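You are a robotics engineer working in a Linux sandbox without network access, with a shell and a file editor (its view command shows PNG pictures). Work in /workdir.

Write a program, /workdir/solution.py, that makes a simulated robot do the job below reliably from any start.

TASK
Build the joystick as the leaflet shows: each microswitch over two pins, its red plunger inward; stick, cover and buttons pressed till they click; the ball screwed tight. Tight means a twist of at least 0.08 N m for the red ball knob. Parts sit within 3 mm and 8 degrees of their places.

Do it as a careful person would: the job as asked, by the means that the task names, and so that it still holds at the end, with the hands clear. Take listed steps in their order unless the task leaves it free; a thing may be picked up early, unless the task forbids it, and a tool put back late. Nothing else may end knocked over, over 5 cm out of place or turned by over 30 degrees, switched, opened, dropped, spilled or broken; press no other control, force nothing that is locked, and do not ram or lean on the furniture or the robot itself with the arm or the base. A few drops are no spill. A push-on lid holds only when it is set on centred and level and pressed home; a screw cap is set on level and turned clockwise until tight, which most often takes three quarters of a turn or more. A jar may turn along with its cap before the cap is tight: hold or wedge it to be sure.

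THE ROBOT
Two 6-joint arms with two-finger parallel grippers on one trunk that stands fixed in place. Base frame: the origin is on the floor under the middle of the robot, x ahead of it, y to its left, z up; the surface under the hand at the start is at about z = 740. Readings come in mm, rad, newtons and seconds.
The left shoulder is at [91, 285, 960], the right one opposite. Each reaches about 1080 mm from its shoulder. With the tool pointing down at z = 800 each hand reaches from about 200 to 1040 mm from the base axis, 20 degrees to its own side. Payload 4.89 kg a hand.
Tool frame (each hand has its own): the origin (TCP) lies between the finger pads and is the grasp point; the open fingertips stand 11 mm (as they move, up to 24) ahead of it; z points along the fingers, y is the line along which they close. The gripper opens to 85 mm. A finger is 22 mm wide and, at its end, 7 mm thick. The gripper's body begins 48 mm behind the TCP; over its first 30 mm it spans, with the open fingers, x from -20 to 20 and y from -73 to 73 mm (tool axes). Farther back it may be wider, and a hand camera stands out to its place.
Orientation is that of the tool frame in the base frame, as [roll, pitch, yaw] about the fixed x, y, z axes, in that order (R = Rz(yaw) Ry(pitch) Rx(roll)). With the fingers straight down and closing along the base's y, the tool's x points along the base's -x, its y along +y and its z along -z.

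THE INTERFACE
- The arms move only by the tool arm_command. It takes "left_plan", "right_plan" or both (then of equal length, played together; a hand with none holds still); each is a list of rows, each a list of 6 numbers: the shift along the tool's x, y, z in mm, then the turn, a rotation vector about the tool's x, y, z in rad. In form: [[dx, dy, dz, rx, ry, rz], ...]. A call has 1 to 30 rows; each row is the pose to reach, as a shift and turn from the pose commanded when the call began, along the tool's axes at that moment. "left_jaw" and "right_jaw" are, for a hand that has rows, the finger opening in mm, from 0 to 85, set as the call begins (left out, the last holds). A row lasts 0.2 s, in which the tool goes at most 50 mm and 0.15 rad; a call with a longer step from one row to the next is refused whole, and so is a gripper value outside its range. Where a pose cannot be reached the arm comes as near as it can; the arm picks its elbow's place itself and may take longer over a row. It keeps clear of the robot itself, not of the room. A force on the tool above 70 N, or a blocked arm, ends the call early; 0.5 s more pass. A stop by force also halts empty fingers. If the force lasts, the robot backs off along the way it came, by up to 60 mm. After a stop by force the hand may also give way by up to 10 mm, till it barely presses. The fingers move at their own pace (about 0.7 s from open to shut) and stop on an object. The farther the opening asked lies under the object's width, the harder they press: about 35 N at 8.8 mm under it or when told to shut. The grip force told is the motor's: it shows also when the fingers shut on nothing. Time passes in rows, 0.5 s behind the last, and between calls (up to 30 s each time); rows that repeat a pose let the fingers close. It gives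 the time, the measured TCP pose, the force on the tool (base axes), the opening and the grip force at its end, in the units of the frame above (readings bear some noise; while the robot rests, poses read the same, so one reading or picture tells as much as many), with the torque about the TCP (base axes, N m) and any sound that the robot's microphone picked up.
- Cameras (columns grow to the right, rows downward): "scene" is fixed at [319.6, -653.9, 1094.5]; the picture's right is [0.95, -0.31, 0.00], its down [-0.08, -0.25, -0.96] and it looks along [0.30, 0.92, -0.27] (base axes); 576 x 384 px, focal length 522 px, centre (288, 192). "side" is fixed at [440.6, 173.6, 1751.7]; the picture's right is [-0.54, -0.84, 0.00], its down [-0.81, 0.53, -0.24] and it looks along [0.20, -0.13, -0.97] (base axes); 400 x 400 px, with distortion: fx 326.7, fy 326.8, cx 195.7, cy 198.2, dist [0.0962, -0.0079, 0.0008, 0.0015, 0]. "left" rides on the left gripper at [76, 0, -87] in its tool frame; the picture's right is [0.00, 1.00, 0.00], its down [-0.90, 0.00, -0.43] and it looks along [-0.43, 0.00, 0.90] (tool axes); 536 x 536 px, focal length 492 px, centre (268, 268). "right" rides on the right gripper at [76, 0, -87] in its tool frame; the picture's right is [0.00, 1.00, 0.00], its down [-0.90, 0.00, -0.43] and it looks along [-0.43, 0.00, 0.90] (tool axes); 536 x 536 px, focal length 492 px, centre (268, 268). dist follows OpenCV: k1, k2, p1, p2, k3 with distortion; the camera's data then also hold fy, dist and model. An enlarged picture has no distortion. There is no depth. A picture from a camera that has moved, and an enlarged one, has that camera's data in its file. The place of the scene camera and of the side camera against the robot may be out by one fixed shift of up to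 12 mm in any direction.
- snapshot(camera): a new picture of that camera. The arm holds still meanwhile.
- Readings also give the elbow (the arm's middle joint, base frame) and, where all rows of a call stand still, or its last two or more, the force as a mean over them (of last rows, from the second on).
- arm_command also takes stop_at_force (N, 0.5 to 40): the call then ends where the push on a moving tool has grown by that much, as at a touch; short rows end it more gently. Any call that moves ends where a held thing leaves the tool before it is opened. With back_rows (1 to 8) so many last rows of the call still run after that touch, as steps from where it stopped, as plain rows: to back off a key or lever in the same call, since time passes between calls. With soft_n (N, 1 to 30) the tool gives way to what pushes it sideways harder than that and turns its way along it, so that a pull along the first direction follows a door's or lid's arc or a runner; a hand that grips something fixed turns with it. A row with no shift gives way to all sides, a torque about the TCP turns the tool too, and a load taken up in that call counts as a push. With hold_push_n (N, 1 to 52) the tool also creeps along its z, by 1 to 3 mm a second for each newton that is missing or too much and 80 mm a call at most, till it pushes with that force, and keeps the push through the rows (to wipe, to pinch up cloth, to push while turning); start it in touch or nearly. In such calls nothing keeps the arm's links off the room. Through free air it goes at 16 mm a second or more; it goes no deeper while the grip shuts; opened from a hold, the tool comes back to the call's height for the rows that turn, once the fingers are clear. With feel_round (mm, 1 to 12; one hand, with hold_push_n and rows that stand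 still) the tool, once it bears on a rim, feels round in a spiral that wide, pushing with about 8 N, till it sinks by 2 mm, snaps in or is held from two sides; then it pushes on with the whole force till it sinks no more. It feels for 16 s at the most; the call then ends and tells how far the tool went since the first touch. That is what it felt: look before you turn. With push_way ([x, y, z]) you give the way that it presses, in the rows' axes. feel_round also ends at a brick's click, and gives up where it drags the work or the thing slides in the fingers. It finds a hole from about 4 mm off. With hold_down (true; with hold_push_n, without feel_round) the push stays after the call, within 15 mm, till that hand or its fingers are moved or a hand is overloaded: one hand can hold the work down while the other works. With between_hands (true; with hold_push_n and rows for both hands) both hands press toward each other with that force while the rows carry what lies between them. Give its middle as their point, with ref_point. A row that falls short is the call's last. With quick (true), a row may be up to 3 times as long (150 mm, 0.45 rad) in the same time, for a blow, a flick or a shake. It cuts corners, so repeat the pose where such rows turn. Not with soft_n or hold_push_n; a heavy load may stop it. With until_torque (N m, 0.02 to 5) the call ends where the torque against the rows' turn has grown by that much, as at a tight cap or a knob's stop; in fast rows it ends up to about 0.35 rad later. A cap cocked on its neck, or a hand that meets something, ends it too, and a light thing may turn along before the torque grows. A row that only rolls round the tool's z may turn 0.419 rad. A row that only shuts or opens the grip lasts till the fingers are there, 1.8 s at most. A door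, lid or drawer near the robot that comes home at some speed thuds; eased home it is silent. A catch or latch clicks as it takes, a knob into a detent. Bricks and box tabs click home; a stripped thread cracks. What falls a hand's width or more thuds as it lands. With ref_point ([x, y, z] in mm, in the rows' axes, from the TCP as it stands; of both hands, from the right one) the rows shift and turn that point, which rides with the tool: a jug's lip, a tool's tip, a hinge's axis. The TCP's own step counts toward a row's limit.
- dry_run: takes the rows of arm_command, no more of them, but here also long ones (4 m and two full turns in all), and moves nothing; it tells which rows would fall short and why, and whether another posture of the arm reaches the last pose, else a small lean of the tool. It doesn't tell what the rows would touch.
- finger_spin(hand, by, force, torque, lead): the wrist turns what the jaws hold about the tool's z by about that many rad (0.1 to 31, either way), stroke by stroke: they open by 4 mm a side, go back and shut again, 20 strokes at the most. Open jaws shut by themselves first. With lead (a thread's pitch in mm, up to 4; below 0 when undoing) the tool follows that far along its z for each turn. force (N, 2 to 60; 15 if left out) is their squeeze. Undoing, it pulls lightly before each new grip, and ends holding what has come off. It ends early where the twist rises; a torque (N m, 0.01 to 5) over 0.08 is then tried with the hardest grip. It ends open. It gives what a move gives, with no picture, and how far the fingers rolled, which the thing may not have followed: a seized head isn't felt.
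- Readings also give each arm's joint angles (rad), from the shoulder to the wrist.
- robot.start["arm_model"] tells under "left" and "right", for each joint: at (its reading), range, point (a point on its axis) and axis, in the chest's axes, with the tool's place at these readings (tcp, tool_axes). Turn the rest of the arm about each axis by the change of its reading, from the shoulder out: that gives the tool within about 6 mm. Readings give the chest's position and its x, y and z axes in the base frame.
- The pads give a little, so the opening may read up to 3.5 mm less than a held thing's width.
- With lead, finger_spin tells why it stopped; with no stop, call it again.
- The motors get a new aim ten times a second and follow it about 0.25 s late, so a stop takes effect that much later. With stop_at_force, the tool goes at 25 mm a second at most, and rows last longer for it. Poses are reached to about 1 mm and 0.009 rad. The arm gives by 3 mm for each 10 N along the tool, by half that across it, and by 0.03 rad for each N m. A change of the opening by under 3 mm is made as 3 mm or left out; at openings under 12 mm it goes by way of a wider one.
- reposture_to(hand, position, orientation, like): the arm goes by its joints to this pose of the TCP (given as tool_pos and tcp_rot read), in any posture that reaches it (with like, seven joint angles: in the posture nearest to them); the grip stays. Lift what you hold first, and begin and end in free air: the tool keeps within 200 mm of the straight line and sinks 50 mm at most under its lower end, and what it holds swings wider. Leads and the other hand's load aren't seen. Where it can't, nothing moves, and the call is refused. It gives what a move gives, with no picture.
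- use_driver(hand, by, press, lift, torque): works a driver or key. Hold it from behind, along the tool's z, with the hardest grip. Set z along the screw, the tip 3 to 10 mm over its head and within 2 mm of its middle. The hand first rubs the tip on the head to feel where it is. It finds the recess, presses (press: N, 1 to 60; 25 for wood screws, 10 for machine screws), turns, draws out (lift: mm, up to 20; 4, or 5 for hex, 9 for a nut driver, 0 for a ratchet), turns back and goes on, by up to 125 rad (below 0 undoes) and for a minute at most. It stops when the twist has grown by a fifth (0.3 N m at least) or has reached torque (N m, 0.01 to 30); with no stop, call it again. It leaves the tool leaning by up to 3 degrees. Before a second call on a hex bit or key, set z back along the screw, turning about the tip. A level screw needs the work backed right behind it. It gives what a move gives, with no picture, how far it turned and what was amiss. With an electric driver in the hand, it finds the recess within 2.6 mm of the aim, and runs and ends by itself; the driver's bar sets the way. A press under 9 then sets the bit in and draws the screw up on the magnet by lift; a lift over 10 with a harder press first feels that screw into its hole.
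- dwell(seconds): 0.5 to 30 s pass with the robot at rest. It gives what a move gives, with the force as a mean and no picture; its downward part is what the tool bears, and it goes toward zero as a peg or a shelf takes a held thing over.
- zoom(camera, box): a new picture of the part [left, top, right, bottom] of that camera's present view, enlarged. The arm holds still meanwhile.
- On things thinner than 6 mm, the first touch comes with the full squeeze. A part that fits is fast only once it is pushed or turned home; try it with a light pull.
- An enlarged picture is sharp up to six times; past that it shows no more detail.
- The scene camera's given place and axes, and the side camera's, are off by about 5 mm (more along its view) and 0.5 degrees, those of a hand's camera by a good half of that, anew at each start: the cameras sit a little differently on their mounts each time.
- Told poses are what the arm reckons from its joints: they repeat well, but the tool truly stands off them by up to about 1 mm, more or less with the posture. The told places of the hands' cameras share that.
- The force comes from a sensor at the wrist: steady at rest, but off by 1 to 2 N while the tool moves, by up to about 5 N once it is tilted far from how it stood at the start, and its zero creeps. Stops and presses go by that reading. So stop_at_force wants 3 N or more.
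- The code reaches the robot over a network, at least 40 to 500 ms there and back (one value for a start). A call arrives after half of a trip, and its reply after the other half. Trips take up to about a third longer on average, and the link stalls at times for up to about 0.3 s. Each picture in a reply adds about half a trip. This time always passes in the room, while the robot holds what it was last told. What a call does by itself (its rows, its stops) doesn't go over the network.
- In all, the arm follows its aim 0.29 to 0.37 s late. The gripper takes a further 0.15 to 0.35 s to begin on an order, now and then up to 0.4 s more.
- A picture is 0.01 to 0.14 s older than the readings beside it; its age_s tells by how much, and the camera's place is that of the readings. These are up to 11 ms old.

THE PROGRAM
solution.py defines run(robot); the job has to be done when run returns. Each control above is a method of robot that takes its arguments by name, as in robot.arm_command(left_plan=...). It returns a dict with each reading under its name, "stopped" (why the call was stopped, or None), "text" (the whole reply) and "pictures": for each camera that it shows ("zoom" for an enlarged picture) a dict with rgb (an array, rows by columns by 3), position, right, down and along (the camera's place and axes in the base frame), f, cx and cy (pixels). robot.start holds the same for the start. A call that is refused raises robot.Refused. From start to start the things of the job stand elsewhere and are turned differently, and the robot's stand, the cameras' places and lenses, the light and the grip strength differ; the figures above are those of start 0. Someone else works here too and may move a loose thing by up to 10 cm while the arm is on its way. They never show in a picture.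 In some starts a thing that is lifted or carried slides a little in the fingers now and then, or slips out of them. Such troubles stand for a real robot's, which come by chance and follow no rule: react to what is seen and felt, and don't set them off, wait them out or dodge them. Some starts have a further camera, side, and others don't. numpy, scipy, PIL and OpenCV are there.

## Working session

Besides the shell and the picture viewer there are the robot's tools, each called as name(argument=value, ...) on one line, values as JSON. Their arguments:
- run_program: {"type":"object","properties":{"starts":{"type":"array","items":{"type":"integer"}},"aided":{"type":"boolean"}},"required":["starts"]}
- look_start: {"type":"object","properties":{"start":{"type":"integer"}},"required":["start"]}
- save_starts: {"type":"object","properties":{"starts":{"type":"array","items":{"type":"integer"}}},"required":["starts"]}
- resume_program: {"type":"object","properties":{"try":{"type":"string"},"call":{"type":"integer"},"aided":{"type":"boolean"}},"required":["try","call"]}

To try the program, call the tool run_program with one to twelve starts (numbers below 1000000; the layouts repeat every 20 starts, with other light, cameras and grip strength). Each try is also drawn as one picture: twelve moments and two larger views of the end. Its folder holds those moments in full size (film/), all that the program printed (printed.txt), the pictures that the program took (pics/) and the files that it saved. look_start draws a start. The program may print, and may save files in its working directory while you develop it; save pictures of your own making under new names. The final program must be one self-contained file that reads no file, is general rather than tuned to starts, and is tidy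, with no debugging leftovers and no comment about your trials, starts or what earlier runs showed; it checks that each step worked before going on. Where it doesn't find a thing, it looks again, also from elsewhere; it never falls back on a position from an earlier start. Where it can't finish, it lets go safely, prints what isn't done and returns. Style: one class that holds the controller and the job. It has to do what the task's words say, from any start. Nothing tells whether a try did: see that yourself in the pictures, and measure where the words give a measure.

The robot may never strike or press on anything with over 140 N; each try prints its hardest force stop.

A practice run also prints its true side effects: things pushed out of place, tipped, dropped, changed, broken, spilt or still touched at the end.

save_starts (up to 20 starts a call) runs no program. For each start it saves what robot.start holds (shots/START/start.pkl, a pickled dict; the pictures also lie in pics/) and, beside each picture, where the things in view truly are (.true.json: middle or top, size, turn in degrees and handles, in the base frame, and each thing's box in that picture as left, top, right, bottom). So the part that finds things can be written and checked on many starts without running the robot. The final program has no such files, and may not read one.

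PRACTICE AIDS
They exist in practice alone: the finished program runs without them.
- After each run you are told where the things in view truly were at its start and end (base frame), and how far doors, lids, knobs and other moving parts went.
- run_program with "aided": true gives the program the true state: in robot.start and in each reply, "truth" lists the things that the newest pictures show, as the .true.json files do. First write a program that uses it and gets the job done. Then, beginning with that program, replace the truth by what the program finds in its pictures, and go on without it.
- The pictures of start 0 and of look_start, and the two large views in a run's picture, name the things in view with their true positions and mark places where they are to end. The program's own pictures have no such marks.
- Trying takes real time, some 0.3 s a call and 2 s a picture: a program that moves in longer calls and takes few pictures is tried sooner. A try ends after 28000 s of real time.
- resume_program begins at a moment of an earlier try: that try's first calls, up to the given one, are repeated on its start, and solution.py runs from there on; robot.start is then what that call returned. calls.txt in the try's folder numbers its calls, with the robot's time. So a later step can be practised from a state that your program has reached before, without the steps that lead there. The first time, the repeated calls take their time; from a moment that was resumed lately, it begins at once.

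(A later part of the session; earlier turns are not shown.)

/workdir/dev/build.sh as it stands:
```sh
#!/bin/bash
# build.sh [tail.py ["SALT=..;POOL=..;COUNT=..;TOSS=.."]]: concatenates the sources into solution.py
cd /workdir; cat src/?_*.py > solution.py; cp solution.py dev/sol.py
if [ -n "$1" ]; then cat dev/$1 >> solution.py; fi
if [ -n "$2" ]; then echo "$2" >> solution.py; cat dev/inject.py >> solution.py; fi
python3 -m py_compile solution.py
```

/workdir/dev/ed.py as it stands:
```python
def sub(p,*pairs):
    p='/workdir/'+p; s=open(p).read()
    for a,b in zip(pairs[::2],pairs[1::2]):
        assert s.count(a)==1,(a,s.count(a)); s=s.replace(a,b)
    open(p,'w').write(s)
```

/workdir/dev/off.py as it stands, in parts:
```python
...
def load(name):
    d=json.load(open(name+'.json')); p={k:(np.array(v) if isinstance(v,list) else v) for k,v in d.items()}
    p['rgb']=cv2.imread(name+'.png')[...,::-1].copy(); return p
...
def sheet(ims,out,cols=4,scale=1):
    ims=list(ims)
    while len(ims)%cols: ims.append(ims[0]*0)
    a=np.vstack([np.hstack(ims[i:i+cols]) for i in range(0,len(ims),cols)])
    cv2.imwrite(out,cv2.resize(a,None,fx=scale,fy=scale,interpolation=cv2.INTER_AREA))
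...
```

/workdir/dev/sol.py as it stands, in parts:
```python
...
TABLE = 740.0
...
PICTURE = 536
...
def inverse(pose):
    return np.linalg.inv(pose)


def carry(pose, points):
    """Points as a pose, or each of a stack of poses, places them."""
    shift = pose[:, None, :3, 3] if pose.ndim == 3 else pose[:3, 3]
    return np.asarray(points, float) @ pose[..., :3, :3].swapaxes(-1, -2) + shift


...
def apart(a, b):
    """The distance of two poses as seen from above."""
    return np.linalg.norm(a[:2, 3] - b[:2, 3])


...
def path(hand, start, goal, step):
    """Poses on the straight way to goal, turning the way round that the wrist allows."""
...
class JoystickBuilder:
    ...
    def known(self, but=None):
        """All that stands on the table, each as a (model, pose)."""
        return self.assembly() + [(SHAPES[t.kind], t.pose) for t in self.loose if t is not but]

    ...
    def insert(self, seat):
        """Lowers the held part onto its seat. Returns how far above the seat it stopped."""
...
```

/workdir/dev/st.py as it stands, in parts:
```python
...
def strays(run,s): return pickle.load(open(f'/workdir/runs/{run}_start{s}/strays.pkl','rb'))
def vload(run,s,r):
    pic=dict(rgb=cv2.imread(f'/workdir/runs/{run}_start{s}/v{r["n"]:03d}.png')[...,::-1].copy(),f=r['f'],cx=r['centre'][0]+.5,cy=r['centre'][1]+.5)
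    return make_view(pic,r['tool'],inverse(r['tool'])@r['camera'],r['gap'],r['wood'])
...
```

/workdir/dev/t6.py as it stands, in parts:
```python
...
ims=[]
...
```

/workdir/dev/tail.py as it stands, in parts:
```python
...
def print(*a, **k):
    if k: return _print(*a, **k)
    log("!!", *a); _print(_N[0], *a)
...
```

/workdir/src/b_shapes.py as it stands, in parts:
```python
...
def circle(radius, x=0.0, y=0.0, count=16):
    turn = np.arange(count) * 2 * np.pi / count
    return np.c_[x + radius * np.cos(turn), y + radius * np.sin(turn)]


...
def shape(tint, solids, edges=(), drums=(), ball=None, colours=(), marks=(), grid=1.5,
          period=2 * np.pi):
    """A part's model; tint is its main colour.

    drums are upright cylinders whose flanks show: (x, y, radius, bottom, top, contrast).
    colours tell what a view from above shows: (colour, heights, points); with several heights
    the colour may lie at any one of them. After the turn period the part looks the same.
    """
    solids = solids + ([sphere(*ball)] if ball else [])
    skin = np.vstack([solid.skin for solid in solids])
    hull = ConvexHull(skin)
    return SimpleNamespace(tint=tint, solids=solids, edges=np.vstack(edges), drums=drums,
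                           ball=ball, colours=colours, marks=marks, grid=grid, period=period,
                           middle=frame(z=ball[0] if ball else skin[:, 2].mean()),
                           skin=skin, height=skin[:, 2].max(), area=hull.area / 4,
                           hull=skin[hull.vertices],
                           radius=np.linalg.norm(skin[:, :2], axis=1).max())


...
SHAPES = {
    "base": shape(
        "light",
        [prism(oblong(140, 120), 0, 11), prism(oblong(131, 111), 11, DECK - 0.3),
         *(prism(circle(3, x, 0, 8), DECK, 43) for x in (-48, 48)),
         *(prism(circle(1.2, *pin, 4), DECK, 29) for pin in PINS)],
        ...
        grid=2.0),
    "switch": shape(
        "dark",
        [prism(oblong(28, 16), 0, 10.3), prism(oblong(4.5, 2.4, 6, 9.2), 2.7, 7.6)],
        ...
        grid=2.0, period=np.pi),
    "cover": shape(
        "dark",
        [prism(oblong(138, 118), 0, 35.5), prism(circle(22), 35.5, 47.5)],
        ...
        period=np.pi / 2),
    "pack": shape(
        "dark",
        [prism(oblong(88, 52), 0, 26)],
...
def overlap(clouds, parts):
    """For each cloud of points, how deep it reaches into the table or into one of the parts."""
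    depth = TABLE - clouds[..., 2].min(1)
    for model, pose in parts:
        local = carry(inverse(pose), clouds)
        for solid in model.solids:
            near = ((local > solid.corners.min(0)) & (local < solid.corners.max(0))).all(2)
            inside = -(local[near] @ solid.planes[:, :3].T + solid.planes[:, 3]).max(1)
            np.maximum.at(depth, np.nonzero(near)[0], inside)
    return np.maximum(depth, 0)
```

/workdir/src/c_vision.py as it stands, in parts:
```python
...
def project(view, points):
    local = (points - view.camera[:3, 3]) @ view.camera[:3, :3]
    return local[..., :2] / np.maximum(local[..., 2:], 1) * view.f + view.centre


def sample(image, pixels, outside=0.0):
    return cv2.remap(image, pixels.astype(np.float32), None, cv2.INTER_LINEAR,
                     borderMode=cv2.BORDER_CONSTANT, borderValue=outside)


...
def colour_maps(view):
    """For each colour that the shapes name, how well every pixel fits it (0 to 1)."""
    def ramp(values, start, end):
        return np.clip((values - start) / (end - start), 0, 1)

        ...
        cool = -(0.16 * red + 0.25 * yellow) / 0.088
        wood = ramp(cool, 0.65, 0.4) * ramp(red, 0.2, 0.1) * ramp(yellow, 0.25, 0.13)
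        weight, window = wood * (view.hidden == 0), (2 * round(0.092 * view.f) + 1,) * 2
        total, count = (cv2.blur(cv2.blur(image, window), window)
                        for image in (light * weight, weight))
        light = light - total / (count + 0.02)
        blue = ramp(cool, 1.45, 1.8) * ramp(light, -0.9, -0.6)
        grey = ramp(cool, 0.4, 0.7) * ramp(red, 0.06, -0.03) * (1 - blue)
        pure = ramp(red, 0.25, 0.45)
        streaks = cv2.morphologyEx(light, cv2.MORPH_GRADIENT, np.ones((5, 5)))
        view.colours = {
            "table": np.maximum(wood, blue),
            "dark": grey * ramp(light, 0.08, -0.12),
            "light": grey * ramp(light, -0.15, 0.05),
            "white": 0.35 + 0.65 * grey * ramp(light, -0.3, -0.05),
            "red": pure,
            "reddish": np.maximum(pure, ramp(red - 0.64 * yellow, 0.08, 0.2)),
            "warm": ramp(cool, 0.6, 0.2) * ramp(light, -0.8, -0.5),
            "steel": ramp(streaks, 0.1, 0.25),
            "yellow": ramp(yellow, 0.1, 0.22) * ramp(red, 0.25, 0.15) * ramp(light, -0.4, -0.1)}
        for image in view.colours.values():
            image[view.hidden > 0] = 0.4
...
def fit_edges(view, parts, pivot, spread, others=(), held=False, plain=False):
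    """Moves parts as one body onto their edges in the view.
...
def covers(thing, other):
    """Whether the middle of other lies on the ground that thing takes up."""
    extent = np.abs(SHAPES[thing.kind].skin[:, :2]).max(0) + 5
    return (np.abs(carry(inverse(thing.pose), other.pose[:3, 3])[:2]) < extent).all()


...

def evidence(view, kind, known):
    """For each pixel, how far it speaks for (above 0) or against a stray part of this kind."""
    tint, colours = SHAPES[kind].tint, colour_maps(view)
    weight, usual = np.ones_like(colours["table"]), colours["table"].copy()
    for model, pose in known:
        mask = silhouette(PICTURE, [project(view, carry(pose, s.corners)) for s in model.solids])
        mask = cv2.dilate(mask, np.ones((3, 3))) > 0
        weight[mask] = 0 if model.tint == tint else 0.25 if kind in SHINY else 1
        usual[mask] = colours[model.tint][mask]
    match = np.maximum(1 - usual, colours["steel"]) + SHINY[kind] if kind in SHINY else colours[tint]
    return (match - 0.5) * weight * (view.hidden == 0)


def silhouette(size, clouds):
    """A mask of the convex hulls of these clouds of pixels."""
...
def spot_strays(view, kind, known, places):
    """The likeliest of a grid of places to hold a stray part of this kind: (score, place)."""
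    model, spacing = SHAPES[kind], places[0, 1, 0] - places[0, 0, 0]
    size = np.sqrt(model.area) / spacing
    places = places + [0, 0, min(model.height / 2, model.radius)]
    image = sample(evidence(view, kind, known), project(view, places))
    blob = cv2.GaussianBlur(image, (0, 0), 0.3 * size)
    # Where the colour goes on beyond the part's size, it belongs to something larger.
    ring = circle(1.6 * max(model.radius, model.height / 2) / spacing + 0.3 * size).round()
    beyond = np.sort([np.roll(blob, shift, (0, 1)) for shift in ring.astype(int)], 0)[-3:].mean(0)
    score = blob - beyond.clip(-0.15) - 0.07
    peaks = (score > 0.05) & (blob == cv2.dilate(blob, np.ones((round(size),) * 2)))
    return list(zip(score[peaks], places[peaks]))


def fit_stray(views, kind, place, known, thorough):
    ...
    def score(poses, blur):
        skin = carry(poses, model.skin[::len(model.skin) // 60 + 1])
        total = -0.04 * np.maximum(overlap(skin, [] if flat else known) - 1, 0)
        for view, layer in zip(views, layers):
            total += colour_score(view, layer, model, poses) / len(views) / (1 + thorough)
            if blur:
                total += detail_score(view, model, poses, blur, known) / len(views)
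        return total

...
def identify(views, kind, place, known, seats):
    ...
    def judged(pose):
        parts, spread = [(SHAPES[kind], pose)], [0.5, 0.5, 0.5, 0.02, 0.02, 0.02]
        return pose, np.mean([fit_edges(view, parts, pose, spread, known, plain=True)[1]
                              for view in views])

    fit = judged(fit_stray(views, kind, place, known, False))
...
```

View /tmp/m.png

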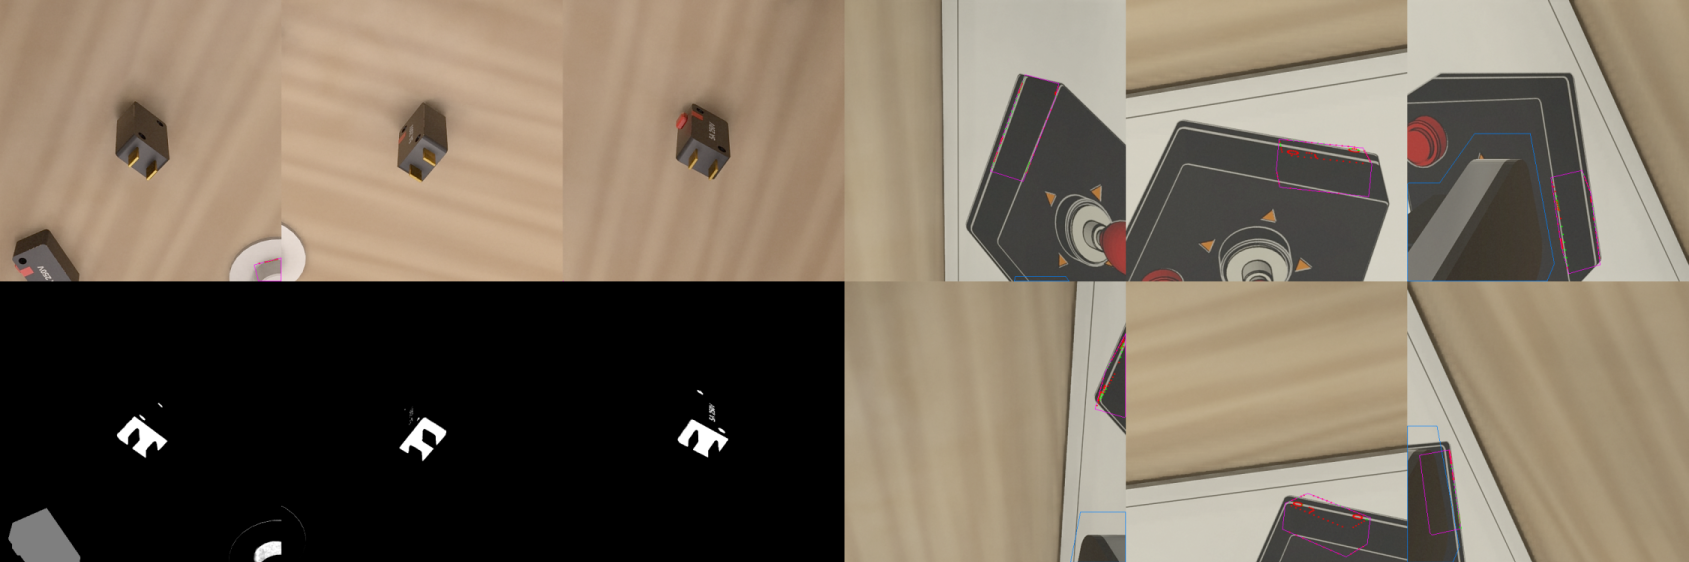

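```bash
cd /workdir; python3 - <<'E'
import sys; sys.path.insert(0,'dev')
from ed import sub
sub('src/b_shapes.py','''    "switch": shape(
        "dark",''','''    "switch": shape(
        "black",''','''    "cover": shape(
        "dark",''','''    "cover": shape(
        "black",''','''    "pack": shape(
        "dark",''','''    "pack": shape(
        "black",''')
sub('src/c_vision.py','''        pure = ramp(red, 0.25, 0.45)
''','''        dark, pure = grey * ramp(light, 0.08, -0.12), ramp(red, 0.25, 0.45)
''','''            "dark": grey * ramp(light, 0.08, -0.12),
''','''            "dark": dark,
            "black": np.maximum(dark, ramp(light, -0.45, -0.7) * (1 - pure)),
''','''        mask = silhouette(PICTURE, [project(view, carry(pose, s.corners)) for s in model.solids])
        mask = cv2.dilate(mask, np.ones((3, 3))) > 0
''','''        mask = covered(view, [(model, pose)])
''','''def evidence(view''','''def covered(view, parts):
    """A mask of what these parts, each a (model, pose), take up in the view."""
    mask = silhouette(PICTURE, [project(view, carry(pose, solid.corners))
                                for model, pose in parts for solid in model.solids])
    return cv2.dilate(mask, np.ones((3, 3))) > 0


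def evidence(view''','''    places = places + [0, 0, min(model.height / 2, model.radius)]
    image = sample(evidence(view, kind, known), project(view, places))
    blob = cv2.GaussianBlur(image, (0, 0), 0.3 * size)
    # Where the colour goes on beyond the part's size, it belongs to something larger.
    ring = circle(1.6 * max(model.radius, model.height / 2) / spacing + 0.3 * size).round()
    beyond = np.sort([np.roll(blob, shift, (0, 1)) for shift in ring.astype(int)], 0)[-3:].mean(0)
    score = blob - beyond.clip(-0.15) - 0.07
''','''    places = places + [0, 0, min(model.height / 2, model.radius)]
    pixels = project(view, places)
    blob = cv2.GaussianBlur(sample(evidence(view, kind, known), pixels), (0, 0), 0.3 * size)
    usual = sample(np.maximum(colour_maps(view)["table"], covered(view, known)), pixels, 0.4)
    # Round a part its colour ends, and there is mostly the table or something known.
    ring = circle(1.6 * max(model.radius, model.height / 2) / spacing + 0.3 * size).astype(int)
    alike = np.sort([np.roll(blob, shift, (0, 1)) for shift in ring], 0)[-3:].mean(0)
    usual = np.mean([np.roll(usual, shift, (0, 1)) for shift in ring], 0)
    score = blob - alike.clip(-0.15) - (0.6 - usual).clip(0) - 0.07
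''','''        total = -0.04 * np.maximum(overlap(skin, [] if flat else known) - 1, 0)
''','''        total = -0.04 * np.maximum(overlap(skin, [] if flat else known) - 1, 0)
        total -= 0.02 * np.maximum(hovering(skin, known) - 4, 0)
''')
sub('src/b_shapes.py','''    return np.maximum(depth, 0)
''','''    return np.maximum(depth, 0)


def hovering(clouds, parts):
    """For each cloud of points, how far it stays above the table and the parts under it."""
    gap = clouds[..., 2].min(1) - TABLE
    for model, pose in parts:
        over = (np.abs(carry(inverse(pose), clouds)[..., :2]) < model.extent + 5).all(2)
        heights = np.where(over, clouds[..., 2], np.inf).min(1)
        gap = np.minimum(gap, heights - carry(pose, model.hull)[:, 2].max())
    return gap
''','''                           hull=skin[hull.vertices],
''','''                           hull=skin[hull.vertices], extent=np.abs(skin[:, :2]).max(0),
''')
sub('src/c_vision.py','''    extent = np.abs(SHAPES[thing.kind].skin[:, :2]).max(0) + 5
    return (np.abs(carry(inverse(thing.pose), other.pose[:3, 3])[:2]) < extent).all()
''','''    middle = carry(inverse(thing.pose), other.pose[:3, 3])
    return (np.abs(middle[:2]) < SHAPES[thing.kind].extent + 5).all()
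''','''        return pose, np.mean([fit_edges(view, parts, pose, spread, known, plain=True)[1]
                              for view in views])
''','''        if hovering(carry(pose, SHAPES[kind].skin)[None], known)[0] > 6:
            return pose, 0.0
        return pose, np.mean([fit_edges(view, parts, pose, spread, known, plain=True)[1]
                              for view in views])
''')
E
cat > dev/sv.py <<'E'
"""sv.py RUN START INDEX [x y]: replays the stray spots of a survey"""
from st import *
def grid(S,K):
    base=K[0][1]; x,y=np.meshgrid(np.arange(280,S['far_end']+90,2.),np.arange(-600,600,2.)); pl=np.stack([x,y,np.full_like(x,740)],-1)
    on=(np.abs(carry(inverse(base),pl)[...,:2])<[70,60]).all(-1); pl[on,2]+=47.5 if any(m is SHAPES['cover'] and apart(p,base)<3 for m,p in K) else 21
    return pl
def spots(run,s,i,draw_it=False):
    S=pickle.load(open(f'/workdir/runs/{run}_start{s}/surveys.pkl','rb'))[i]; K=[(SHAPES[k],p) for k,p in S['known']]; pl=grid(S,K); kind=S['missing'][0]; out=[]; ims=[]
    for r in S['views']:
        v=vload(run,s,r); sp=spot_strays(v,kind,K,pl); out+=sp
        if draw_it:
            e=evidence(v,kind,K); im=(v.rgb[...,::-1]*.75).astype(np.uint8).copy(); im[...,1]=np.clip(im[...,1]+200*np.maximum(e,0),0,255)
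            for a,p in sp: cv2.circle(im,tuple(project(v,p).astype(int).tolist()),int(4+a*22),(0,0,255),2)
            ims.append(im)
    if ims: sheet(ims,'/tmp/m.png',5,.55)
    keep=[]
    for a,p in sorted(out,key=lambda s:-s[0]):
        if all(np.linalg.norm((p-q)[:2])>28 for _,q in keep): keep.append((a,p))
    return kind,keep
if __name__=='__main__':
    if len(sys.argv)>3:
        kind,keep=spots(sys.argv[1],sys.argv[2],int(sys.argv[3]),True); print(kind,[(round(float(a),2),*p[:2].astype(int).tolist()) for a,p in keep[:7]])
    else:
        for f in sorted(glob.glob(f'/workdir/runs/{sys.argv[1]}_start*/surveys.pkl')):
            s=f.split('start')[1].split('/')[0]; last=None
            for i,S in enumerate(pickle.load(open(f,'rb'))):
                key=(S['missing'],len(S['known']))
                if S['missing'] and key!=last:
                    kind,keep=spots(sys.argv[1],s,i); n=S['views'][-1]['n']
                    hit=[d for d in strays(sys.argv[1],s) if n<d['views'][0]['n']<n+45 and d['kind']==kind and d['sup']>.7]
                    c=(hit[0]['P']@SHAPES[kind].middle)[:2,3] if hit else np.zeros(2); r=next((j for j,(a,p) in enumerate(keep) if np.linalg.norm(p[:2]-c)<40),None)
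                    print(s,i,kind,c.round(),'rank',r,[(round(float(a),2),*p[:2].astype(int).tolist()) for a,p in keep[:4]],len(keep))
                last=key
E
dev/build.sh; cd dev; export OMP_NUM_THREADS=1; (python3 sv.py 016 > /tmp/a.txt &  FIT=1 python3 st.py 016 25 69; FIT=1 python3 st.py 016 21 167 230; python3 t6.py; wait); cat /tmp/a.txt
```

```text
69 switch [ 528. -162.  755.] [ 528.  -161.8  754. ] 90 0.97
167 switch [800.  76. 745.] [821.4  60.9 746.8] 11 0.17
230 switch [756.  58. 760.] [807.8  64.  758.5] 119 0.69
0but r0/2 s0.35 e5 f0.08 | 1but r0/2 s0.37 e2 f0.08 | 2was r0/3 s0.41 e13 f0.19 | 3bal r0/2 s0.43 e2 f0.06 | 4swi r0/3 s0.32 e5 f0.09 | 5swi r0/6 s0.36 e7 f0.21 | 6sti r0/7 s0.31 e23 f0.20 | 7pla r0/2 s0.34 e23 f0.33 | 8cov r0/1 s0.34 e5 | 9but r0/1 s0.33 e1 | 10but r0/1 s0.38 e1 | 11was r0/4 s0.36 e8 f0.30 | 12bal r0/2 s0.44 e1 f0.07 | 13was unseen f0.35 | 14sti r2/7 s0.21 e14 f0.49 | 15pla r0/2 s0.33 e28 f0.32 | 16cov r0/2 s0.39 e17 f0.26 | 17was r1/4 s0.35 e6 f0.36 | 19but r0/1 s0.30 e9 | 20but r0/1 s0.28 e5 | 21was r0/5 s0.36 e6 f0.27 | 22bal r0/1 s0.45 e2 | 23but r0/1 s0.35 e1 | 24but r0/1 s0.24 e1 | 25was r2/3 s0.13 e6 f0.35 | 26bal unseen f0.07 | 27but unseen | 28but unseen | 29was MISS n1 f0.27 | 30bal r0/2 s0.41 e0 f0.07 | 31but unseen f0.06 | 32but unseen f0.06 | 33was r1/7 s0.23 e7 f0.42 | 34bal r0/1 s0.40 e1 | 35sti unseen f0.23 | 36pla r0/2 s0.35 e21 f0.21 | 37cov r0/2 s0.29 e6 f0.14 | 38but MISS n0 | 39but r0/1 s0.36 e3 | 40was r0/5 s0.34 e7 f0.24 | 42swi r0/2 s0.26 e2 f0.06 | 43sti MISS n7 f0.28 | 44pla r0/2 s0.34 e28 f0.34 | 45cov unseen | 46but r0/1 s0.38 e1 | 47but r0/1 s0.42 e1 | 48was r0/2 s0.40 e4 f0.12
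14 1 switch [ 626. -168.] rank 0 [(0.31, 628, -174), (0.09, 368, -188), (0.09, 368, 224), (0.09, 520, 236)] 14
14 2 plate [ 545. -162.] rank 0 [(0.34, 556, -138), (0.33, 540, -184)] 2
14 3 button [ 837. -299.] rank 0 [(0.41, 836, -296), (0.12, 600, -434), (0.08, 610, -212), (0.05, 768, -218)] 4
18 2 switch [444. -34.] rank 0 [(0.31, 444, -36), (0.14, 784, 24), (0.07, 608, 386), (0.06, 662, 386)] 4
18 4 washer [517. -32.] rank 3 [(0.35, 494, 28), (0.33, 528, 114), (0.32, 516, -310), (0.32, 518, -40)] 12
21 1 switch [0. 0.] rank None [(0.18, 800, 76), (0.15, 460, -98), (0.15, 306, 266), (0.1, 808, 542)] 13
23 1 switch [573.  79.] rank 0 [(0.32, 574, 90), (0.14, 366, 370), (0.07, 644, 386), (0.07, 818, -118)] 8
23 3 stick [582. 102.] rank None [(0.58, 836, -214), (0.52, 864, -374), (0.33, 584, -188), (0.28, 820, 382)] 34
23 4 cover [517.  92.] rank 6 [(0.36, 864, -158), (0.33, 864, 72), (0.3, 308, 298), (0.27, 546, -420)] 12
24 2 switch [513. -80.] rank 0 [(0.2, 516, -82), (0.19, 316, 378), (0.15, 310, 316), (0.14, 774, 212)] 10
24 4 ball [0. 0.] rank None [(0.07, 558, -66)] 1
25 1 switch [610. -37.] rank 0 [(0.43, 610, -34), (0.07, 514, 384), (0.07, 808, 386), (0.06, 648, 386)] 7
29 1 switch [ 446. -152.] rank 0 [(0.27, 444, -154), (0.07, 624, 384), (0.07, 414, 386), (0.06, 526, 386)] 6
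29 2 stick [562. 227.] rank 3 [(0.62, 794, -76), (0.56, 816, -374), (0.41, 664, -466), (0.38, 572, 206)] 26
29 3 ball [ 436. -121.] rank None [(0.5, 496, 0), (0.07, 558, -66)] 2
30 1 switch [539.  -0.] rank 0 [(0.28, 540, 2), (0.28, 464, -208), (0.24, 486, -136), (0.19, 368, -442)] 10
30 2 switch [528. -54.] rank 0 [(0.24, 528, -56), (0.19, 368, -444), (0.13, 366, 56), (0.12, 552, -6)] 13
30 4 cover [557. 207.] rank 0 [(0.44, 556, 206), (0.42, 886, 78), (0.41, 886, -130), (0.34, 300, 240)] 9
30 5 button [707. 266.] rank 0 [(0.39, 708, 266), (0.11, 600, -330), (0.08, 610, -112)] 3
```

```bash
cd /workdir; wc -l src/*.py solution.py; cat dev/build.sh; ls dev; ls runs | tail -20
```

```text
    73 src/a_head.py
   273 src/b_shapes.py
   456 src/c_vision.py
   173 src/d_job.py
   700 src/e_class.py
  1675 solution.py
  3350 total
#!/bin/bash
# build.sh [tail.py ["SALT=..;POOL=..;COUNT=..;TOSS=.."]]: concatenates the sources into solution.py
cd /workdir; cat src/?_*.py > solution.py; cp solution.py dev/sol.py
if [ -n "$1" ]; then cat dev/$1 >> solution.py; fi
if [ -n "$2" ]; then echo "$2" >> solution.py; cat dev/inject.py >> solution.py; fi
python3 -m py_compile solution.py
base10.pkl
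build.sh
col.py
cr.py
drops.py
ed.py
ev.py
ev.sh
g1.py
inject.py
lg.sh
lib0.py
m1.py
m2.py
m3.py
m4.py
m5.py
meas.py
mock.py
mont.py
off.py
p1.py
reg.py
rv.py
sol.py
st.py
sv.py
t1.py
t2.py
t3.py
t4.py
t5.py
t6.py
t7.py
tail.py
tail_drop.py
014_start16
014_start6
014_start7
014_start8
015_start14
015_start15
015_start16
015_start18
015_start21
015_start22
015_start6
015_start8
016_start14
016_start18
016_start21
016_start23
016_start24
016_start25
016_start29
016_start30
```

```bash
cd /workdir; cat src/a_head.py src/b_shapes.py
```

```text
"""Builds the joystick kit with two arms, guided by the hand cameras.

Lengths are in mm, angles in rad, poses are 4 x 4 matrices. A part's own frame has its origin
under its middle, with z up when the part stands as it is built in.
"""
from collections import Counter
from contextlib import suppress
from types import SimpleNamespace

import cv2
import numpy as np
from scipy.optimize import least_squares
from scipy.spatial import ConvexHull, KDTree
from scipy.spatial.transform import Rotation

TABLE = 740.0
SIDE = {"left": 1, "right": -1}
FINGERS_DOWN = np.diag([-1.0, 1.0, -1.0, 1.0])
PICTURE = 536


# ---------------------------------------------------------------- poses

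def frame(x=0.0, y=0.0, z=0.0, yaw=0.0, pitch=0.0, roll=0.0):
    pose = np.eye(4)
    pose[:3, :3] = Rotation.from_euler("xyz", [roll, pitch, yaw]).as_matrix()
    pose[:3, 3] = x, y, z
    return pose


def inverse(pose):
    return np.linalg.inv(pose)


def carry(pose, points):
    """Points as a pose, or each of a stack of poses, places them."""
    shift = pose[:, None, :3, 3] if pose.ndim == 3 else pose[:3, 3]
    return np.asarray(points, float) @ pose[..., :3, :3].swapaxes(-1, -2) + shift


def raised(pose, height):
    return frame(z=height) @ pose


def from_steps(steps):
    """The pose (or poses) of a shift and a rotation vector."""
    steps = np.asarray(steps, float)
    pose = np.tile(np.eye(4), steps.shape[:-1] + (1, 1))
    pose[..., :3, :3] = Rotation.from_rotvec(steps[..., 3:]).as_matrix()
    pose[..., :3, 3] = steps[..., :3]
    return pose


def to_steps(pose):
    return np.r_[pose[:3, 3], Rotation.from_matrix(pose[:3, :3]).as_rotvec()]


def wrap(angle):
    return (angle + np.pi) % (2 * np.pi) - np.pi


def heading(pose):
    return np.arctan2(-pose[0, 1], pose[1, 1])


def apart(a, b):
    """The distance of two poses as seen from above."""
    return np.linalg.norm(a[:2, 3] - b[:2, 3])


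def lean(pose):
    """The angle between a pose's z axis and straight up."""
    return np.arccos(np.clip(pose[2, 2], -1, 1))


# ---------------------------------------------------------------- the shapes of the kit

# What tells the inside of an edge from its outside, as weights on red, green and blue.
EITHER, LIGHTER, DARKER, REDDER, YELLOWER, GREYER = range(6)
CONTRASTS = np.array([[0, 0, 0], [.33, .33, .33], [-.33, -.33, -.33], [.7, -.5, -.2],
                      [.4, .4, -.8], [-.7, 0, .7]], np.float32)
# An edge shows always, only on the side that is turned to or away from the camera, or only
# to a camera that is not far above it.
ALWAYS, NEAR, FAR, BELOW = 0, 1, -1, 2
HALVES = np.arange(2) * np.pi
QUARTERS = np.arange(4) * np.pi / 2
ROUND = np.arange(24) * np.pi / 12


def circle(radius, x=0.0, y=0.0, count=16):
    turn = np.arange(count) * 2 * np.pi / count
    return np.c_[x + radius * np.cos(turn), y + radius * np.sin(turn)]


def oblong(length, width, x=0.0, y=0.0):
    return np.array([[-1, -1], [1, -1], [1, 1], [-1, 1]]) * [length / 2, width / 2] + [x, y]


def turned(points, yaw):
    return np.asarray(points, float) @ frame(yaw=yaw)[:2, :2].T


def along(corners, spacing, margin=0.0):
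    """Points and directions along a closed outline, leaving a margin at each corner."""
    points, directions = [], []
    for a, b in zip(corners, np.roll(corners, -1, axis=0)):
        length = np.linalg.norm(b - a)
        count = max(1, round((length - 2 * margin) / spacing))
        reach = margin + (np.arange(count) + 0.5) * (length - 2 * margin) / count
        points.append(a + np.outer(reach, (b - a) / length))
        directions.append(np.tile((b - a) / length, (count, 1)))
    return np.vstack(points), np.vstack(directions)


def edge(corners, z, contrast, side=ALWAYS, spacing=2.0, margin=0.0):
    """Edge samples, each a row of: point, direction (inside on its left), contrast, side."""
    points, directions = along(corners, spacing, margin)
    ones = np.ones(len(points))
    return np.c_[points, z * ones, directions, 0 * ones, contrast * ones, side * ones]


def rim(radius, z, contrast, side=ALWAYS, x=0.0, y=0.0, count=32):
    corners = circle(radius / np.cos(np.pi / count), x, y, count)
    return edge(corners, z, contrast, side, spacing=1e3)


def patch(length, width, spacing, x=0.0, y=0.0):
    axes = [np.linspace(-s / 2, s / 2, max(2, round(s / spacing) + 1)) for s in (length, width)]
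    return np.stack(np.meshgrid(*axes), -1).reshape(-1, 2) + [x, y]


def fence(length, width, spacing, x=0.0, y=0.0):
    return along(oblong(length, width, x, y), spacing)[0]


def prism(corners, bottom, top):
    """An upright convex solid: its corners, the planes that bound it and points on its skin."""
    def at(points, z):
        return np.c_[points, np.full(len(points), z)]
    _, directions = along(corners, 1e3)
    normals = np.c_[directions[:, 1], -directions[:, 0]]
    planes = np.r_[np.c_[at(normals, 0), -(normals * corners).sum(1)],
                   [[0, 0, 1, -top], [0, 0, -1, bottom]]]
    outline = np.r_[corners, along(corners, 6)[0]]
    levels = np.linspace(bottom, top, 2 + int((top - bottom) / 10))
    return SimpleNamespace(corners=np.r_[at(corners, bottom), at(corners, top)], planes=planes,
                           skin=np.vstack([at(outline, z) for z in levels]))


def sphere(height, radius):
    """A round solid, given as prism gives an upright one."""
    level, turn = np.linspace(-1, 1, 151), 2.4 * np.arange(151)
    ring = np.sqrt(1 - level ** 2)
    points = radius * np.c_[ring * np.cos(turn), ring * np.sin(turn), level] + [0, 0, height]
    return SimpleNamespace(corners=points, planes=ConvexHull(points[::2]).equations, skin=points)


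def shape(tint, solids, edges=(), drums=(), ball=None, colours=(), marks=(), grid=1.5,
          period=2 * np.pi):
    """A part's model; tint is its main colour.

    drums are upright cylinders whose flanks show: (x, y, radius, bottom, top, contrast).
    colours tell what a view from above shows: (colour, heights, points); with several heights
    the colour may lie at any one of them. After the turn period the part looks the same.
    """
    solids = solids + ([sphere(*ball)] if ball else [])
    skin = np.vstack([solid.skin for solid in solids])
    hull = ConvexHull(skin)
    return SimpleNamespace(tint=tint, solids=solids, edges=np.vstack(edges), drums=drums,
                           ball=ball, colours=colours, marks=marks, grid=grid, period=period,
                           middle=frame(z=ball[0] if ball else skin[:, 2].mean()),
                           skin=skin, height=skin[:, 2].max(), area=hull.area / 4,
                           hull=skin[hull.vertices], extent=np.abs(skin[:, :2]).max(0),
                           radius=np.linalg.norm(skin[:, :2], axis=1).max())


DECK = 21.0
PINS = [turned(pin, yaw) for yaw in QUARTERS for pin in ((4.5, -16.5), (-16.5, -25.5))]
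FIRE = [(-48.0, 38.0), (48.0, 38.0)]
ARROWS = [turned([(28, -5.2), (37.3, 0), (28, 5.2)], yaw) for yaw in QUARTERS]

SHAPES = {
    "base": shape(
        "light",
        [prism(oblong(140, 120), 0, 11), prism(oblong(131, 111), 11, DECK - 0.3),
         *(prism(circle(3, x, 0, 8), DECK, 43) for x in (-48, 48)),
         *(prism(circle(1.2, *pin, 4), DECK, 29) for pin in PINS)],
        [*(rim(11, z, REDDER, side, *at) for at in FIRE for z, side in ((22, FAR), (DECK, NEAR))),
         edge(oblong(133.3, 113.3), 18.75, LIGHTER, spacing=6, margin=3),
         edge(oblong(128.8, 108.8), DECK, EITHER, spacing=9, margin=3),
         edge(oblong(8.2, 8.2), 20, DARKER, NEAR, spacing=1.2, margin=1),
         edge(oblong(8.2, 8.2), 20, DARKER, FAR, spacing=1.2, margin=1)],
        drums=[(*pin, 1.4, 22, 27, DARKER) for pin in PINS],
        colours=[*(("reddish", [22], circle(7.7, *at, 8)) for at in FIRE),
                 ("light", [DECK], np.r_[patch(116, 20, 15, 0, -36), patch(56, 10, 14, 0, 46)]),
                 ("table", [0, DECK], fence(156, 136, 25))],
        grid=2.0),
    "switch": shape(
        "black",
        [prism(oblong(28, 16), 0, 10.3), prism(oblong(4.5, 2.4, 6, 9.2), 2.7, 7.6)],
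        [edge(oblong(28, 16), 10.3, EITHER, margin=1.8),
         edge(oblong(28, 16), 0, DARKER, NEAR, spacing=3, margin=1.8),
         *(rim(1.65, z, DARKER, x=10.5 * side, y=4.5 * side, count=16)
           for z in (0, 10.3) for side in (-1, 1)),
         edge(oblong(3.45, 4.6, 5.15, 5.75), 10.3, REDDER, spacing=0.8, margin=0.5)[:-11],
         edge(oblong(3.45, 4.6, 5.15, 5.75), 10.3, REDDER, spacing=0.8, margin=0.5)[-4:]],
        colours=[("reddish", [10.3], np.array([[5.2, 5.8], [5.2, 7]])),
                 ("dark", [10.3], np.r_[patch(23, 2, 4, 0, -4.8), patch(9, 2, 4, -7, 4.8),
                                        patch(2, 9, 4, 11, 0)]),
                 ("table", [0, 10.3], fence(35, 23, 6))],
        marks=[("reddish", [[5.2, 6.2, 10.3], [6, 9.5, 5.2]]),
               ("yellow", [[-17.5, -4, 5.2], [-17.5, 4, 5.2]])],
        grid=1.0),
    "stick": shape(
        "steel",
        [prism(oblong(7.8, 7.8), 0, 9.5), prism(oblong(20, 20), 9.5, 18),
         prism(circle(4.9, count=12), 18, 65), prism(circle(2.8, count=8), 65, 75.5)],
        [edge(oblong(20.1, 20.1), 18, EITHER, spacing=1.3, margin=1),
         edge(oblong(20.1, 20.1), 9.5, EITHER, NEAR, margin=1),
         rim(2, 76, EITHER, count=16)],
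        drums=[(0, 0, 5, 24, 62, EITHER), (0, 0, 2.93, 67, 74, EITHER)],
        colours=[("light", [18], fence(15, 15, 4)), ("table", [9.5, 18], fence(28, 28, 6))],
        grid=1.0, period=np.pi / 2),
    "plate": shape(
        "yellow",
        [prism(oblong(112, 40), 0, 8)],
        [edge(oblong(112, 40), 8, EITHER, spacing=4, margin=5),
         edge(oblong(112, 40), 0, EITHER, NEAR, spacing=8, margin=5),
         rim(8.9, 8, EITHER, count=24),
         *(rim(3.3, 8, EITHER, x=x, count=16) for x in (-48, 48))],
        colours=[("yellow", [8], fence(104, 32, 10)), ("table", [0, 8], fence(121, 49, 12))],
        grid=2.0, period=np.pi),
    "cover": shape(
        "black",
        [prism(oblong(138, 118), 0, 35.5), prism(circle(22), 35.5, 47.5)],
        [*(edge(arrow, 36, REDDER, spacing=1.3, margin=1.2) for arrow in ARROWS),
         *(rim(11.8, 36, EITHER, x=x, y=y, count=24) for x, y in FIRE),
         rim(10, 48, EITHER, count=24),
         edge(oblong(139.2, 119.2), 35.4, EITHER, FAR, spacing=7, margin=6),
         edge(oblong(140, 120), 0, DARKER, NEAR, spacing=12, margin=6)],
        colours=[("warm", [36], np.array([turned([31, 0], yaw) for yaw in QUARTERS])),
                 ("dark", [36], np.r_[fence(128, 108, 14), circle(16, count=6),
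                                      circle(32, count=8)[1::2]]),
                 ("white", [36], patch(40, 3, 3, 0, -49)),
                 ("table", [0, 36], fence(154, 134, 20))],
        grid=2.0),
    "button": shape(
        "red",
        [prism(circle(11.4), 0, 18), prism(circle(13.8), 18, 25), prism(circle(9.8), 25, 29)],
        [rim(14, 25, EITHER, FAR, count=48), rim(14, 18, EITHER, NEAR), rim(14, 25, EITHER, NEAR),
         rim(11.6, 1.7, EITHER, NEAR, count=48), rim(10, 29, EITHER, NEAR, count=24)],
        drums=[(0, 0, 11.6, 3, 17, EITHER), (0, 0, 14, 18.5, 24.5, EITHER)],
        colours=[("red", [26], np.r_[circle(11.5), circle(6, count=6)]),
                 ("table", [5, 26], circle(16.5))],
        period=0),
    "washer": shape(
        "light",
        [prism(circle(18.8), 0, 2), prism(circle(8.8), 2, 11.5)],
        [rim(19, 2, GREYER, FAR, count=48), rim(19, 2, LIGHTER, NEAR, count=48),
         rim(5.42, 12, DARKER), rim(8.4, 12, EITHER, NEAR), rim(5.42, 0, EITHER, count=48)],
        colours=[("light", [2], circle(15.5)), ("table", [1], circle(23))],
        period=0),
    "ball": shape(
        "red",
        [prism(circle(8.8), 0, 4)],
        [rim(9, 0, EITHER, BELOW, count=64), rim(3.2, 0, EITHER, count=32)],
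        ball=(18.5, 17.5),
        colours=[("red", [18.5], np.r_[circle(15.5), circle(8, count=6)]),
                 ("table", [18.5], circle(23))],
        period=0),
    "holder": shape(
        "red",
        [prism(oblong(44, 44), 0, 14)],
        [edge(oblong(43.6, 43.6), 14, EITHER, spacing=3, margin=2),
         edge(oblong(9, 9), 13, DARKER, spacing=1.5, margin=1)],
        colours=[("reddish", [14], fence(36, 36, 8)), ("table", [0, 14], fence(53, 53, 10))],
        period=np.pi / 2),
    "pack": shape(
        "black",
        [prism(oblong(88, 52), 0, 26)],
        [edge(oblong(87, 51), 25.5, EITHER, FAR, spacing=4, margin=4),
         edge(oblong(88, 52), 0, DARKER, NEAR, spacing=4, margin=4)],
        colours=[("reddish", [26], patch(60, 4, 10, 0, 14)),
                 ("dark", [26], fence(83, 47, 10)), ("table", [0, 26], fence(100, 64, 14))],
        grid=2.0),
}
# Shiny parts, and how much of them may mirror the table's colour.
SHINY = {"stick": 0.2, "cover": 0.0}


# ---------------------------------------------------------------- the hand

def fingertip(gap):
    """How far the fingertips stand ahead of the TCP at this opening."""
    return np.sqrt(57.15 ** 2 - (gap / 2 - 5.3) ** 2) - 32.4


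def hand_boxes(gap):
    """The hand in its tool frame as boxes (low corner, high corner): fingers first, wrist last."""
    tip, inner = fingertip(gap), gap / 2
    boxes = []
    for half_x, near, far, low, high in ((11.3, 0, 7, 0, 39), (7.5, 7, 14.5, 7, 42),
                                         (16, 0, 35, 41, 62)):
        for side in (-1, 1):
            y = sorted((side * (inner + near), side * (inner + far)))
            boxes.append([[-half_x, y[0], tip - high], [half_x, y[1], tip - low]])
    span = max(68, inner + 35)
    boxes += [[[-20, -span, -100], [20, span, -46]], [[-42, -42, -260], [42, 42, -62]],
              [[40, -26, -125], [106, 26, -66]], [[-60, -170, -400], [60, 170, -200]]]
    return np.array(boxes)


def box_corners(*boxes):
    return np.array([[x, y, z] for box in boxes
                     for x in box[:, 0] for y in box[:, 1] for z in box[:, 2]])


def clearance(boxes, pose, points):
    """The least distance between boxes that stand at this pose and a cloud of points."""
    local = carry(inverse(pose), points)
    local = local[np.abs(local[:, :2]).max(1) < 190][:, None]
    outside = np.maximum(boxes[:, 0] - local, local - boxes[:, 1])
    distance = np.linalg.norm(np.maximum(outside, 0), axis=2) + np.minimum(outside.max(2), 0)
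    return distance.min(initial=100.0)


def overlap(clouds, parts):
    """For each cloud of points, how deep it reaches into the table or into one of the parts."""
    depth = TABLE - clouds[..., 2].min(1)
    for model, pose in parts:
        local = carry(inverse(pose), clouds)
        for solid in model.solids:
            near = ((local > solid.corners.min(0)) & (local < solid.corners.max(0))).all(2)
            inside = -(local[near] @ solid.planes[:, :3].T + solid.planes[:, 3]).max(1)
            np.maximum.at(depth, np.nonzero(near)[0], inside)
    return np.maximum(depth, 0)


def hovering(clouds, parts):
    """For each cloud of points, how far it stays above the table and the parts under it."""
    gap = clouds[..., 2].min(1) - TABLE
    for model, pose in parts:
        over = (np.abs(carry(inverse(pose), clouds)[..., :2]) < model.extent + 5).all(2)
        heights = np.where(over, clouds[..., 2], np.inf).min(1)
        gap = np.minimum(gap, heights - carry(pose, model.hull)[:, 2].max())
    return gap
```

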